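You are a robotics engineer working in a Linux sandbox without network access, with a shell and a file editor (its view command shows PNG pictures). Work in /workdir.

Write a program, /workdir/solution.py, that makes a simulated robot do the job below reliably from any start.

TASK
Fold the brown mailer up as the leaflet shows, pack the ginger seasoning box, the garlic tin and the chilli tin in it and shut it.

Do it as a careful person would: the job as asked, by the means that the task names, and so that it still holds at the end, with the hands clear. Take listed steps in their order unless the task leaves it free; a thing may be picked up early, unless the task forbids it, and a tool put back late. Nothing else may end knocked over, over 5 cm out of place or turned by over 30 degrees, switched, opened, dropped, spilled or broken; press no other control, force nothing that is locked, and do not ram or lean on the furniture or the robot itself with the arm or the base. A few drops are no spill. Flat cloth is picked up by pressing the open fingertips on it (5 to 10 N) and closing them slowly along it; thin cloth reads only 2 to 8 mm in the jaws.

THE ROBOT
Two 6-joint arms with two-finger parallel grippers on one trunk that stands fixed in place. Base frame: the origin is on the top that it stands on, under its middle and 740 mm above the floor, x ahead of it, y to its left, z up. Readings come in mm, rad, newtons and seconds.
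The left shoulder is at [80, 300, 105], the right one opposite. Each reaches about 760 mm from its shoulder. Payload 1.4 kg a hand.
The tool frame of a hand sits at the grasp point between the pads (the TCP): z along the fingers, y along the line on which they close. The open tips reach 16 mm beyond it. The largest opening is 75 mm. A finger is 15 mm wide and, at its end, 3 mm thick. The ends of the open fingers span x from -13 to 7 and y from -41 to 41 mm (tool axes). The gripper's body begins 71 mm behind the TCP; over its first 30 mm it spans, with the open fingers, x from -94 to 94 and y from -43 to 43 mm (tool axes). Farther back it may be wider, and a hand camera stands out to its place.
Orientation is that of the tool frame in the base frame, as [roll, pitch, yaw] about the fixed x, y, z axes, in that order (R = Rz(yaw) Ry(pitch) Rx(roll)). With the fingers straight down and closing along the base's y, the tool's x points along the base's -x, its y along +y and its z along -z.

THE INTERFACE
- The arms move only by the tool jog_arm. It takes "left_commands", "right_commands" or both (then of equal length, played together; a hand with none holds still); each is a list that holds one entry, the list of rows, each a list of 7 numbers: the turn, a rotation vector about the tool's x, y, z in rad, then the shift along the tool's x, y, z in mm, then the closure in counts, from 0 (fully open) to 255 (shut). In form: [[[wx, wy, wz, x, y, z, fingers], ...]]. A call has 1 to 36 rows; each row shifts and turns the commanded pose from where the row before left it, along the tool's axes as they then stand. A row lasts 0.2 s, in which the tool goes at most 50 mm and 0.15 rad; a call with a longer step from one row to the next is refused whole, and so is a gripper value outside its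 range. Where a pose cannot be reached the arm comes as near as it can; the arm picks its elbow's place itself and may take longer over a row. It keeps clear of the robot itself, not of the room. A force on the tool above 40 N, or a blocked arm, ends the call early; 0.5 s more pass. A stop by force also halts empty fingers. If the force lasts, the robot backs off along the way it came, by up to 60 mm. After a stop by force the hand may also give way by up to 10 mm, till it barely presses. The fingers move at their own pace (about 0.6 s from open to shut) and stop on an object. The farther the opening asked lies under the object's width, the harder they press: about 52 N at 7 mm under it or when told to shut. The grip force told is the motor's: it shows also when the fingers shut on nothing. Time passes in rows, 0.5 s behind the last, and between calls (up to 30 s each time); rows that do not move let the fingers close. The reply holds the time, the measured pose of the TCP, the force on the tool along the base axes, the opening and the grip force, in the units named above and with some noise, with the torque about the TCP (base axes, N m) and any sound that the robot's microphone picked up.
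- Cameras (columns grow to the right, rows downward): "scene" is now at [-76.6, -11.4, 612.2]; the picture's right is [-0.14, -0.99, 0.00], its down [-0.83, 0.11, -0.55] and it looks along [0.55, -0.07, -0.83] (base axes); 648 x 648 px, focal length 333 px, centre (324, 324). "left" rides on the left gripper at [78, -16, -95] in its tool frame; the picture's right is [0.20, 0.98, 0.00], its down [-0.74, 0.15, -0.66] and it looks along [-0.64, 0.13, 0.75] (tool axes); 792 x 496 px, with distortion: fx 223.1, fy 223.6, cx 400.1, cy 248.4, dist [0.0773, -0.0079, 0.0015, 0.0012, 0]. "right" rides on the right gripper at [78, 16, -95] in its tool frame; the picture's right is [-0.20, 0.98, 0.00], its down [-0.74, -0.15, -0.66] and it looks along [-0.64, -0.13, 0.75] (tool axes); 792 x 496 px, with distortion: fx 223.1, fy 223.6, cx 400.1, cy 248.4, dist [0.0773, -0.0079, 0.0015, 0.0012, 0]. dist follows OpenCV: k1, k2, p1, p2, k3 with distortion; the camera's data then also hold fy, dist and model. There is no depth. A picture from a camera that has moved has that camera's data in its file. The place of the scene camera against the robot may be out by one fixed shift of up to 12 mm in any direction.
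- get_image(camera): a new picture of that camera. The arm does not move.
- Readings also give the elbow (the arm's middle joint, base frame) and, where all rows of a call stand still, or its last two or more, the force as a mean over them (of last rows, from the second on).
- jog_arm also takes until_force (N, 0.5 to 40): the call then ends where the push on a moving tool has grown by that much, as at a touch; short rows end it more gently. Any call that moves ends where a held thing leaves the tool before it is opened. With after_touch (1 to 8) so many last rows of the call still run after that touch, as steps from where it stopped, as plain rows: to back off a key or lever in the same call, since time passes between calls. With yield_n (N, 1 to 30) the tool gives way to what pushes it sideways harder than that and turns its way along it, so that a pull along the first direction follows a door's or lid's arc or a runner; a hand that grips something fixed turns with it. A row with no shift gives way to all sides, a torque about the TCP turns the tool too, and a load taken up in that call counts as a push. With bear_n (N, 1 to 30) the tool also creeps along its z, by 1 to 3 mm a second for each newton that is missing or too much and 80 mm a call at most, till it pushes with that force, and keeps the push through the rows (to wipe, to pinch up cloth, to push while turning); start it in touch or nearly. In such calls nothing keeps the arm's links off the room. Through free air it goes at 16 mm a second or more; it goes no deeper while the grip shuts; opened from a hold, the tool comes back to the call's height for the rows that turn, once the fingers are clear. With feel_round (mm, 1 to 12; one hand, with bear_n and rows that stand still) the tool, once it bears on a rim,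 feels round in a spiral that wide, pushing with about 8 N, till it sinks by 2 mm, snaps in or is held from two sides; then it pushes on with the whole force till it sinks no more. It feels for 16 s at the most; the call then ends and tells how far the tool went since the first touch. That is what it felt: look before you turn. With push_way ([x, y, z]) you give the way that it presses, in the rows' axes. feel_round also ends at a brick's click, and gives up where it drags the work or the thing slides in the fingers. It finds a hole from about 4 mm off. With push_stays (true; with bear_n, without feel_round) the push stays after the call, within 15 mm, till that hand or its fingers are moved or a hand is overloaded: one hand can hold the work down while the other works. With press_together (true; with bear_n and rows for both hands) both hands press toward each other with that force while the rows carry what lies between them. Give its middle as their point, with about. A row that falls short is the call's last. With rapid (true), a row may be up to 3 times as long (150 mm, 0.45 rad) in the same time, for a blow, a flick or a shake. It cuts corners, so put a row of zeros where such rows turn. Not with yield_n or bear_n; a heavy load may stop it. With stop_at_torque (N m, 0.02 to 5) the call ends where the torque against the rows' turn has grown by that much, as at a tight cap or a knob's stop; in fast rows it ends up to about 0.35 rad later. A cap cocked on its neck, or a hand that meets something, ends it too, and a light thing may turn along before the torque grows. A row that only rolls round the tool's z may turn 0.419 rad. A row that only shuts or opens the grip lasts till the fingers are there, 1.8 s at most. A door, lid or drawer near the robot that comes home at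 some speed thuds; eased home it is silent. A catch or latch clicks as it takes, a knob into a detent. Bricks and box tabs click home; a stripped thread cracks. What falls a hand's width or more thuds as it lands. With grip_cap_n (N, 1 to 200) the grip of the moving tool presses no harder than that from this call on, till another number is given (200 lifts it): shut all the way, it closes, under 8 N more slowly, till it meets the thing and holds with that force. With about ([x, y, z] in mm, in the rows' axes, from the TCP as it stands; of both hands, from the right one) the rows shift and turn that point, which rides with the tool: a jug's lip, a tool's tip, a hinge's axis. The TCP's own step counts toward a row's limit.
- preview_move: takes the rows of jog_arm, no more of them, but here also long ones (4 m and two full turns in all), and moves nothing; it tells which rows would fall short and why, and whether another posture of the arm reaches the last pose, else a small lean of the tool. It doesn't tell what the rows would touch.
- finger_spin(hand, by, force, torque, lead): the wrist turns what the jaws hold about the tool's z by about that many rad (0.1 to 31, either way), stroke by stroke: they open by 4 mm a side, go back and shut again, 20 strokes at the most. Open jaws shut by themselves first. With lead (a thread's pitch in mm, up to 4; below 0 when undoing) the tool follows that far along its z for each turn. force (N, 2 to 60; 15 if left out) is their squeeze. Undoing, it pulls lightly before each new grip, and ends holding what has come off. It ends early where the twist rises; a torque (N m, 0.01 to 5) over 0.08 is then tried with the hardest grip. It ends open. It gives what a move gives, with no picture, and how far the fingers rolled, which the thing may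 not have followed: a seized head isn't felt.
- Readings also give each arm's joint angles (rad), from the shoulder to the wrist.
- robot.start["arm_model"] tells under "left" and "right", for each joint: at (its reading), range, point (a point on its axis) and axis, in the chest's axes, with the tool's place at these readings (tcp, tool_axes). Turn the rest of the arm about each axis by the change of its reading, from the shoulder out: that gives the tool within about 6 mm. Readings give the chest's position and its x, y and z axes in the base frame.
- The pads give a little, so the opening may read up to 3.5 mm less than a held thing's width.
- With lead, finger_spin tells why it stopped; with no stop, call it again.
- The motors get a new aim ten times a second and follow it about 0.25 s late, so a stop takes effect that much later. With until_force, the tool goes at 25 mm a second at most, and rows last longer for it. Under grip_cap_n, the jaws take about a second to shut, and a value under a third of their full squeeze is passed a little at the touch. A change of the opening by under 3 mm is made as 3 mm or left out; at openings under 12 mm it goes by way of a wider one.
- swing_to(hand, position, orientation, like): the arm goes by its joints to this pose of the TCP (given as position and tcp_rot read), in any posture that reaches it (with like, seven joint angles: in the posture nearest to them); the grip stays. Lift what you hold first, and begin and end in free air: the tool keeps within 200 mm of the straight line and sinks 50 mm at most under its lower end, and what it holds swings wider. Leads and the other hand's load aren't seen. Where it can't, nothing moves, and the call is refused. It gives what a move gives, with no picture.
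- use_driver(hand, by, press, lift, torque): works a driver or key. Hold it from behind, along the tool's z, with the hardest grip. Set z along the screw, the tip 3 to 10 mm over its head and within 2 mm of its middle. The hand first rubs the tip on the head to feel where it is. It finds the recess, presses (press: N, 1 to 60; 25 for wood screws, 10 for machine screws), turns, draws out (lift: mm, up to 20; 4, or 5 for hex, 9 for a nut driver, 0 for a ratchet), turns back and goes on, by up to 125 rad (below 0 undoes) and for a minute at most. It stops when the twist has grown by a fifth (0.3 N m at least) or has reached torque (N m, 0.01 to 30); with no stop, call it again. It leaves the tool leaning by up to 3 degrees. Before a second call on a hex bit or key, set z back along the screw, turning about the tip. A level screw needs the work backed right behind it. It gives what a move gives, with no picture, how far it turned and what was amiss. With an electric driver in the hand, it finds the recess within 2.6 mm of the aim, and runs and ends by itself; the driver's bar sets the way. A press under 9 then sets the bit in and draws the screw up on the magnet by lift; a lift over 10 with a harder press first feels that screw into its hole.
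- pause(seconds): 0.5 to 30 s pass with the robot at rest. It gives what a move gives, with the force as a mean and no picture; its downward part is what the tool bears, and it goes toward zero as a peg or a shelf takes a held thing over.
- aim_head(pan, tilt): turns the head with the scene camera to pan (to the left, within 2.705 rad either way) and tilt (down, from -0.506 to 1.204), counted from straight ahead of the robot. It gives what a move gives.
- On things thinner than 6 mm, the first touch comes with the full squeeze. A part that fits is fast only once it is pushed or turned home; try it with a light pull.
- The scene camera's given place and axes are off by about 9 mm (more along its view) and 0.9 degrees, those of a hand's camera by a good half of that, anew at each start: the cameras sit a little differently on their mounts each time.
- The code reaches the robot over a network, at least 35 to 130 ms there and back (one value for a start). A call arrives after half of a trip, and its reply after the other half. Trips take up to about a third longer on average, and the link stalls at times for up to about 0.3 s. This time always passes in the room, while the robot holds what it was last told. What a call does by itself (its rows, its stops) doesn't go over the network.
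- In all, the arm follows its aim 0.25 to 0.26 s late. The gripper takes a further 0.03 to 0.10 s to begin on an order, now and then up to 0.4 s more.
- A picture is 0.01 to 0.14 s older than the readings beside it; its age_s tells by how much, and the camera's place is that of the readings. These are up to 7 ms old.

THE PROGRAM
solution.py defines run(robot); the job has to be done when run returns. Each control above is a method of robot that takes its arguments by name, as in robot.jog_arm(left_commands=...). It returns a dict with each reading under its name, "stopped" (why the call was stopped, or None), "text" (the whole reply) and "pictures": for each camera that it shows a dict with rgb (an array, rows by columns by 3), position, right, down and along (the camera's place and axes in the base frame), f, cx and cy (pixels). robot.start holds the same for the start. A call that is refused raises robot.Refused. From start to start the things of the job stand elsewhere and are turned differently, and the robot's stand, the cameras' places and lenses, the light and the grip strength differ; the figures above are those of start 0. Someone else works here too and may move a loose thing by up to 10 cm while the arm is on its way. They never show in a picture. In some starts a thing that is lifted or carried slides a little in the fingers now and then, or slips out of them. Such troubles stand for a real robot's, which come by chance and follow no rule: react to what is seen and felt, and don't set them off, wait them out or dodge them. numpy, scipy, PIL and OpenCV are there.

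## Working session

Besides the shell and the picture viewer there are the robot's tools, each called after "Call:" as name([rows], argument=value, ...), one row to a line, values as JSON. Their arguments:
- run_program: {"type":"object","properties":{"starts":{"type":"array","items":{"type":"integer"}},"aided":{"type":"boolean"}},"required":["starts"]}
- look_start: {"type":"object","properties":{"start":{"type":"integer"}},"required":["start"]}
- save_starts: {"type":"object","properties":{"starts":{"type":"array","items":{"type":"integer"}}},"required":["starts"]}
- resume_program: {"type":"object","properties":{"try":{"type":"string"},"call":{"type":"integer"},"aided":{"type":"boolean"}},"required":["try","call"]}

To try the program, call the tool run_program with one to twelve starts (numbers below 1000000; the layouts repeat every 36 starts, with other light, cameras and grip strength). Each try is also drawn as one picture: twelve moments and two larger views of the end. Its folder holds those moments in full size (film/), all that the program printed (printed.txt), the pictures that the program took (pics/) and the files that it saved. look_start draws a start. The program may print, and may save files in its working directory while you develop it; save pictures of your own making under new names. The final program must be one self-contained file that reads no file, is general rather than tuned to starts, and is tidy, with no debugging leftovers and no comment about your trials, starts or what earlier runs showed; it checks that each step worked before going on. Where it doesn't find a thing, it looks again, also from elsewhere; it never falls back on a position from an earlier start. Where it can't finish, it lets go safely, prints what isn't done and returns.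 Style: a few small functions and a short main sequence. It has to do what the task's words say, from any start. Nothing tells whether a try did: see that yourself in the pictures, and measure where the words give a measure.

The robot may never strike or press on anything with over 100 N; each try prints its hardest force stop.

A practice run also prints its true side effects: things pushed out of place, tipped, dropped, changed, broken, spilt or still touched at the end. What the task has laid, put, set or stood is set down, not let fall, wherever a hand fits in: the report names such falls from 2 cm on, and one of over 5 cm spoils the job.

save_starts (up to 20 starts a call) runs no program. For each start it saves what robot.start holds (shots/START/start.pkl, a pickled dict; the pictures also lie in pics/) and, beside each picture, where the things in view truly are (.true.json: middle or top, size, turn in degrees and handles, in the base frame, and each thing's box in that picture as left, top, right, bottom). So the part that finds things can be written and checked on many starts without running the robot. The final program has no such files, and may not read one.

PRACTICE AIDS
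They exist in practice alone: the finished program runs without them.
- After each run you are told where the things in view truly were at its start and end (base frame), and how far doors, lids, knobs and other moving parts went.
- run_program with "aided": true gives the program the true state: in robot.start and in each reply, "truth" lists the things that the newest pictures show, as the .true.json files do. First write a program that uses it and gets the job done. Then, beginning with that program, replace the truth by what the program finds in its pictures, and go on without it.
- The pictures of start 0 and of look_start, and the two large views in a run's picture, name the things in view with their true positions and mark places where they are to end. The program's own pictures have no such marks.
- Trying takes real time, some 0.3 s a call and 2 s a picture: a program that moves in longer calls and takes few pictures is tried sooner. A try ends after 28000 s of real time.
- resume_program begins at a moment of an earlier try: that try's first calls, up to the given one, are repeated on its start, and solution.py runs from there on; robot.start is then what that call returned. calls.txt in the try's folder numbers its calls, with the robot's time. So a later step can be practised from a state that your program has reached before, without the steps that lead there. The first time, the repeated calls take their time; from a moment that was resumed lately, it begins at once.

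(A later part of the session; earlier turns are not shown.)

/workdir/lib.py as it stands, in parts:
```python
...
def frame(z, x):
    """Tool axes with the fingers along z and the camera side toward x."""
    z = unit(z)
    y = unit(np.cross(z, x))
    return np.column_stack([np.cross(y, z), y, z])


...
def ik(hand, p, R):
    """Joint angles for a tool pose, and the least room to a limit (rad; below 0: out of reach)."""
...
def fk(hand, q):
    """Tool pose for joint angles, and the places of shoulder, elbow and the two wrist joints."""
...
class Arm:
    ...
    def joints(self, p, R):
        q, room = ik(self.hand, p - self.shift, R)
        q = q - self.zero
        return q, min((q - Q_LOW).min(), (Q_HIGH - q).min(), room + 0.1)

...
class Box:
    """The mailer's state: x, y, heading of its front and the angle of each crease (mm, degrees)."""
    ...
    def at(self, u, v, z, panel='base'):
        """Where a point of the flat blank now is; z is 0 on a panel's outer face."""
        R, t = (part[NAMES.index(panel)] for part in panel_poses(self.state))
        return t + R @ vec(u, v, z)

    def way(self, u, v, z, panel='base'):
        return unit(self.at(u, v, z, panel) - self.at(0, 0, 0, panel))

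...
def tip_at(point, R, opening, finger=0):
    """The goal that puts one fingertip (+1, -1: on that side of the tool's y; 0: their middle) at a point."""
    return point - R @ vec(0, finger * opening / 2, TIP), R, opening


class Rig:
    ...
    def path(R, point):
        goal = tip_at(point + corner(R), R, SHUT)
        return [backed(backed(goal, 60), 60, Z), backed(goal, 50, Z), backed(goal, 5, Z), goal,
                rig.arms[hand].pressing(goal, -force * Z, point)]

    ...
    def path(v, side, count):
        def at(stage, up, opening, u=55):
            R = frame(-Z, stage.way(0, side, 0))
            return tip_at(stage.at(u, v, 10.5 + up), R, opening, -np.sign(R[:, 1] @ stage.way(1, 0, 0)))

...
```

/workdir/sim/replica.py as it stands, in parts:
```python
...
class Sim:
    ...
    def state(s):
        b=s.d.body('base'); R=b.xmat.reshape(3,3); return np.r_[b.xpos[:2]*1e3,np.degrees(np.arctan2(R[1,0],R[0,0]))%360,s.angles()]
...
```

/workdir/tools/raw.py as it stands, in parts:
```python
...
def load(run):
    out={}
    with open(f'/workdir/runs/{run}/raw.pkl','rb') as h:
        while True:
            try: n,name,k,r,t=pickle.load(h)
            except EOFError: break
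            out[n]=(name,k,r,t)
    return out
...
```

View /workdir/out/a.png

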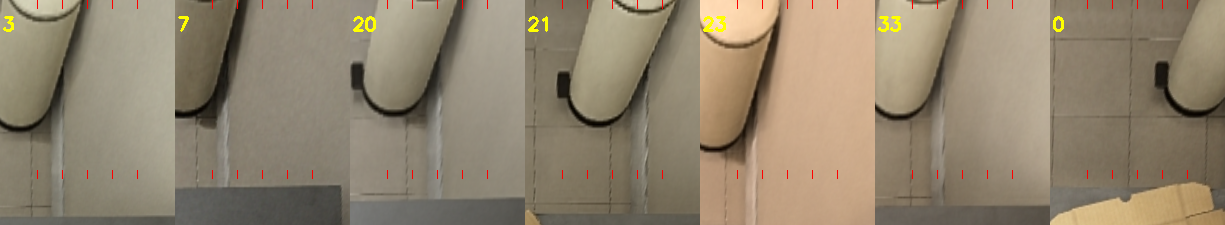

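```bash
cd /workdir && cat > /tmp/el.py <<'E'
import sys,pickle; sys.path.insert(0,'/workdir')
from lib import *
for S in sys.argv[1:]:
    P=pickle.load(open(f'/tmp/poses{S}.pkl','rb')); w={}
    for tag,h,p,A,g,st in P:
        if h!='right': continue
        q,_=ik(h,p,A); e=fk(h,q)[2][1]; y=e[1]-25*abs(np.sin(q[0]))-54*abs(np.cos(q[0]))
        k='.'.join(t[:9] for t in tag[-2:]); w[k]=min(w.get(k,(0,)),(round(y),round(st[0]) if st is not None else 0,round(st[1]) if st is not None else 0))
    print(S,{k:v for k,v in w.items() if v[0]<-395})
E
python3 tools/kin.py 23 7 | cut -c1-150; python3 /tmp/el.py 23 7 20
cat > /tmp/c.py <<'E'
import sys,pickle; sys.path.insert(0,'/workdir')
import spy
from lib import *
d,n,t=pickle.load(open('/workdir/runs/048_start60/mark_failed.pkl','rb')); arm=d['arms']['right']; box=d['box']; print(box.state[:4],d['site'].overhang,arm.error.round(1))
for side in(1,-1):
  for v in(-30,30):
    st=Box(230,-72,335); R=frame(-Z,st.way(0,side,0)); 
    for x in (262,240,230):
        st=Box(x,-72,335); p,R,_=tip_at(st.at(55,v,15),R,0); q,room=arm.joints(p,R); print(side,v,x,np.degrees(q).round(),round(room,2))
E
python3 /tmp/c.py
```

```text
23 The mailer is folded, packed and shut.
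    () sim 788 calls 508 pics 85 cpu 24 {('grip_front', 'left'): 3}
7 The mailer is folded, packed and shut.
    () sim 787 calls 510 pics 85 cpu 21 {}
23 {'raise_wal.stand_by': (-407, 267, -15), 'fold_back.hold': (-467, 237, -15), 'fold_back.let_go': (-471, 237, -15), 'fold_back.stand_by': (-462, 237, -15), 'raise_wal.fold_fron': (-459, 267, -15), 'raise_wal.grip_fron': (-462, 267, -15), 'roll_side': (-419, 267, -15), 'roll_side.release_f': (-408, 267, -15), 'roll_side.stand_by': (-399, 267, -15), 'fold_flap.grip_fron': (-399, 267, 0), 'fold_flap.release_f': (-406, 267, -10), 'fold_flap.stand_by': (-398, 267, -10)}
7 {'raise_wal.stand_by': (-402, 278, -15), 'fold_back.hold': (-420, 330, -15), 'fold_back.let_go': (-426, 330, -15), 'fold_back.stand_by': (-413, 330, -15), 'raise_wal.fold_fron': (-452, 278, -15), 'raise_wal.grip_fron': (-460, 278, -15), 'roll_side': (-413, 278, -15), 'roll_side.release_f': (-402, 278, -15), 'fold_flap.release_f': (-399, 278, -10)}
20 {'raise_wal.stand_by': (-402, 278, -15), 'fold_back.hold': (-450, 280, -15), 'fold_back.let_go': (-456, 280, -15), 'fold_back.stand_by': (-444, 280, -15), 'raise_wal.fold_fron': (-452, 278, -15), 'raise_wal.grip_fron': (-460, 278, -15), 'roll_side': (-413, 278, -15), 'roll_side.release_f': (-402, 278, -15), 'fold_flap.release_f': (-399, 278, -10)}
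[263.  -69.2 -26.9  55.8] [286.  -75.3 180. ] [-0.3 -0.2 -0.2 -3.1  1.1 -2.   0.6 -0.8 -0.4 -0.4 -1.4 -0.3 -0.1 -0.1  0. ]
1 -30 262 [ 30.   3. 123.  57.  89. 147.] -0.5
1 -30 240 [ 32.  -1. 127.  57.  89. 149.] -0.54
1 -30 230 [ 33.  -3. 129.  57.  89. 150.] -0.56
1 30 262 [ 36.  14. 110.  59.  89. 153.] -0.61
1 30 240 [ 38.  10. 115.  58.  89. 155.] -0.65
1 30 230 [ 40.   9. 117.  58.  89. 156.] -0.67
-1 -30 262 [ 38.  19. 104.  61.  89. -25.] 0.48
-1 -30 240 [ 41.  16. 108.  60.  89. -23.] 0.49
-1 -30 230 [ 42.  14. 110.  59.  89. -21.] 0.5
-1 30 262 [ 42.  30.  87.  66.  89. -21.] 0.38
-1 30 240 [ 44.  27.  92.  64.  89. -19.] 0.42
-1 30 230 [ 45.  25.  95.  63.  89. -18.] 0.43
```

```bash
cd /workdir && wc -l src/*.py
```

```text
   65 src/a_geometry.py
  137 src/b_arm.py
  150 src/c_box.py
  255 src/d_view.py
  266 src/e_rig.py
  536 src/f_skills.py
  175 src/g_main.py
    2 src/z_dev.py
 1586 total
```

```bash
cd /workdir && cat src/a_geometry.py src/b_arm.py
```

```text
"""Folds a roll-end mailer from its flat blank, packs three goods in it and shuts it."""
import re
from collections import namedtuple
from types import SimpleNamespace

import cv2
import numpy as np
from scipy.ndimage import map_coordinates
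from scipy.spatial import cKDTree
from scipy.spatial.transform import Rotation

# ---------------------------------------------------------------- geometry

X, Y, Z = np.eye(3)
HANDS = ('left', 'right')
SIDE = {'left': 1, 'right': -1}
OTHER = {'left': 'right', 'right': 'left'}


class Failed(Exception):
    """A step did not work and the job cannot go on."""


def vec(*a):
    return np.array(a, float)


def unit(v):
    return v / (np.linalg.norm(v, axis=-1, keepdims=True) + 1e-12)


def rot(v):
    return cv2.Rodrigues(np.asarray(v, float))[0]


def turn(axis, degrees):
    return rot(axis * np.radians(degrees))


def log(R):
    return Rotation.from_matrix(R).as_rotvec()


def heading(degrees):
    return turn(Z, degrees)[:, 0]


def frame(z, x):
    """Tool axes with the fingers along z and the camera side toward x."""
    z = unit(z)
    y = unit(np.cross(z, x))
    return np.column_stack([np.cross(y, z), y, z])


def solve(residuals, x, scales, robust=slice(None)):
    """Gauss-Newton steps; residuals beyond the scale of a step count for little."""
    for scale in scales:
        r = residuals(x)
        J = np.stack([(residuals(x + d * 1e-3) - r) / 1e-3 for d in np.eye(len(x))], 1)
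        w = np.ones(len(r))
        w[robust] = 1 / (1 + (r[robust] / scale) ** 2)
        x = x - np.linalg.solve(J.T @ (J * w[:, None]), J.T @ (w * r))
    return x


# ---------------------------------------------------------------- the arms

Q_LOW = vec(-2.58, -1.535, 0.035, -1.535, 0.035, -2.059)
Q_HIGH = vec(3.01, 2.059, 3.054, 1.535, 3.106, 2.059)
WRIST = vec(-44, 0, -166.3)
UPPER, FORE, FORE_BEND, LINK = 264.0, np.hypot(245, 60), np.arctan2(60, 245), 74.0
FRICTION = np.radians([0.12, 0.2, 0.15, 0.45, 0.55, 0.55])
STIFFNESS = vec(250, 330, 330, 16, 15, 9) * 1000
SAG = 0.2
# Expected size of an arm's errors: joint zeros (deg), tool place at the start (mm), camera mount (mm, deg).
ARM_ERROR = vec(0.8, 0.8, 0.8, 4, 4, 4, 2.5, 2.5, 2.5, 4, 4, 4, 0.6, 0.6, 0.6)
FINGER_BALLS = np.array([(0, 1, 10, 7), (-5, 5, -8, 13), (-14, 9, -32, 21), (-45, 10, -52, 17), (-72, 10, -58, 14)], float)
BODY_BALLS = np.array([(x, y, -78, 26) for x in (-70, -42, -14) for y in (-24, 24)]
                      + [(78, 16, -96, 20), (40, 12, -110, 10)], float)


def base_of(hand):
    return vec(60, 300 * SIDE[hand], 105)


def ik(hand, p, R):
    """Joint angles for a tool pose, and the least room to a limit (rad; below 0: out of reach)."""
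    w = p + R @ WRIST - base_of(hand)
    yaw = np.arctan2(w[1], w[0])
    out, across = vec(np.cos(yaw), np.sin(yaw), 0), vec(-np.sin(yaw), np.cos(yaw), 0)
    z = R[:, 2]
    pitch = np.arctan2(-z[2], z @ out)
    link = out * np.cos(pitch) - Z * np.sin(pitch)
    a, b = (w - LINK * link) @ out - 20, (w - LINK * link)[2]
    r = np.hypot(a, b)
    bend = np.arccos(np.clip((r * r - UPPER ** 2 - FORE ** 2) / (2 * UPPER * FORE), -1, 1))
    q2 = np.arctan2(a, b) - np.arctan2(FORE * np.sin(bend), UPPER + FORE * np.cos(bend))
    q3 = bend + FORE_BEND
    q4 = (pitch - q2 - q3 + 1.5 * np.pi) % (2 * np.pi) - np.pi
    x0 = np.cross(across, link)
    roll = np.arctan2(R[:, 0] @ np.cross(z, x0), R[:, 0] @ x0)
    s = -SIDE[hand]
    q = vec(s * yaw, q2, q3, q4, np.pi / 2 - s * np.arcsin(np.clip(z @ across, -1, 1)), s * roll)
    return q, min((q - Q_LOW).min(), (Q_HIGH - q).min(), (UPPER + FORE - 8 - r) / 50)


def fk(hand, q):
    """Tool pose for joint angles, and the places of shoulder, elbow and the two wrist joints."""
    s = -SIDE[hand]
    R = rot(Z * s * q[0])
    shoulder = base_of(hand) + R @ X * 20
    R = R @ rot(Y * q[1])
    elbow = shoulder + R @ Z * UPPER
    R = R @ rot(Y * (q[2] - np.pi / 2))
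    pitch = elbow + R @ vec(245, 0, 60)
    R = R @ rot(Y * q[3])
    wrist = pitch + R @ X * LINK
    R = R @ rot(-Z * s * (q[4] - np.pi / 2)) @ rot(X * s * q[5]) @ rot(Y * np.pi / 2)
    return wrist - R @ WRIST, R, (shoulder, elbow, pitch, wrist)


class Arm:
    """One arm: its readings, what it was last told, and how its true pose differs from the readings."""

    def __init__(self, hand, start):
        self.hand = hand
        self.read(start)
        self.first = self.q
        self.set_error(np.zeros(15))
        self.forget_aim()
        self.opening = 75.0 if self.gap > 73 else self.gap
        picture = start['pictures'][hand]
        p, R = self.told
        self.mount = (R.T @ (vec(*picture['position']) - p),
                      np.array([picture[k] for k in ('right', 'down', 'along')]) @ R)

    def read(self, reply):
        self.gap = reply[self.hand + '_finger_gap']
        self.force = vec(*reply[self.hand + '_wrist_force'])
        self.reading = (vec(*reply[self.hand + '_position']),
                        Rotation.from_euler('xyz', reply[self.hand + '_tcp_rot']).as_matrix())
        self.q = ik(self.hand, *self.reading)[0]

    def set_error(self, error):
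        self.error = error
        self.zero = np.radians(error[:6])
        self.shift = (fk(self.hand, self.first)[0] - fk(self.hand, self.first + self.zero)[0]
                      + error[6:9] - 2.5 * Z)

    def forget_aim(self):
        self.told, self.aim, self.slack = self.reading, self.q, False
        self.lead, self.trim = np.zeros(6), np.zeros(6)

    def pose(self, q=None):
        p, R, _ = fk(self.hand, (self.q if q is None else q) + self.zero)
        return p + self.shift, R

    @property
    def goal(self):
        return (*self.pose(self.aim), self.opening)

    def joints(self, p, R):
        q, room = ik(self.hand, p - self.shift, R)
        q = q - self.zero
        return q, min((q - Q_LOW).min(), (Q_HIGH - q).min(), room + 0.1)

    def pressing(self, goal, force, point):
        """What to ask of the soft joints so that the hand stays at a goal while it pushes at a point."""
        p, R, opening = goal
        q, lever = self.joints(p, R)[0], R.T @ (point - p)
        moved = np.array([a + A @ lever for a, A in map(self.pose, q + 1e-4 * np.eye(6))])
        p, R = self.pose(q + (moved - point) @ force * 1e4 / STIFFNESS)
        return p + SAG * force[2] * Z, R, opening

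    def camera_in_tool(self):
        return self.mount[0] + self.error[9:12], self.mount[1] @ rot(np.radians(self.error[12:]))

    def camera(self, q=None):
        """Place of the hand camera and its axes (rows: right, down, along)."""
        (p, R), (place, axes) = self.pose(q), self.camera_in_tool()
        return p + R @ place, axes @ R.T

    def row(self, q, opening):
        """The jog row to the joint angles q, led by the friction of each joint."""
        self.lead = np.clip(self.lead + 4 * (q - self.aim), -FRICTION, FRICTION)
        (p0, R0), (p, R, _) = self.told, fk(self.hand, q + self.lead + self.trim)
        spin, shift = log(R0.T @ R), R0.T @ (p - p0)
        step = np.r_[spin, shift] / max(1, np.linalg.norm(spin) / 0.148, np.linalg.norm(shift) / 49)
        self.told, self.aim, self.opening = (p0 + R0 @ step[3:], R0 @ rot(step[:3])), q, opening
        return [*map(float, step), int(round(np.clip(255 * (1 - opening / 75), 0, 255)))]

    def balls(self, q, opening):
        """Spheres (x, y, z, radius) that hold the arm and its hand."""
        shoulder, elbow, pitch, wrist = fk(self.hand, q)[2]
        p, R = self.pose(q)
        chain = [shoulder * vec(1, 1, 0), shoulder, elbow, pitch, wrist, p + R @ vec(-44, 0, -75)]
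        links = [(*(a + (b - a) * s), 44) for a, b in zip(chain, chain[1:]) for s in np.linspace(0, 1, 7)]
        hand = np.vstack([(FINGER_BALLS + vec(0, opening / 2, 0, 0)) * (1, s, 1, 1) for s in (1, -1)]
                         + [BODY_BALLS * (1, -SIDE[self.hand], 1, 1)])
        return np.vstack([links, np.column_stack([p + hand[:, :3] @ R.T, hand[:, 3]])])
```

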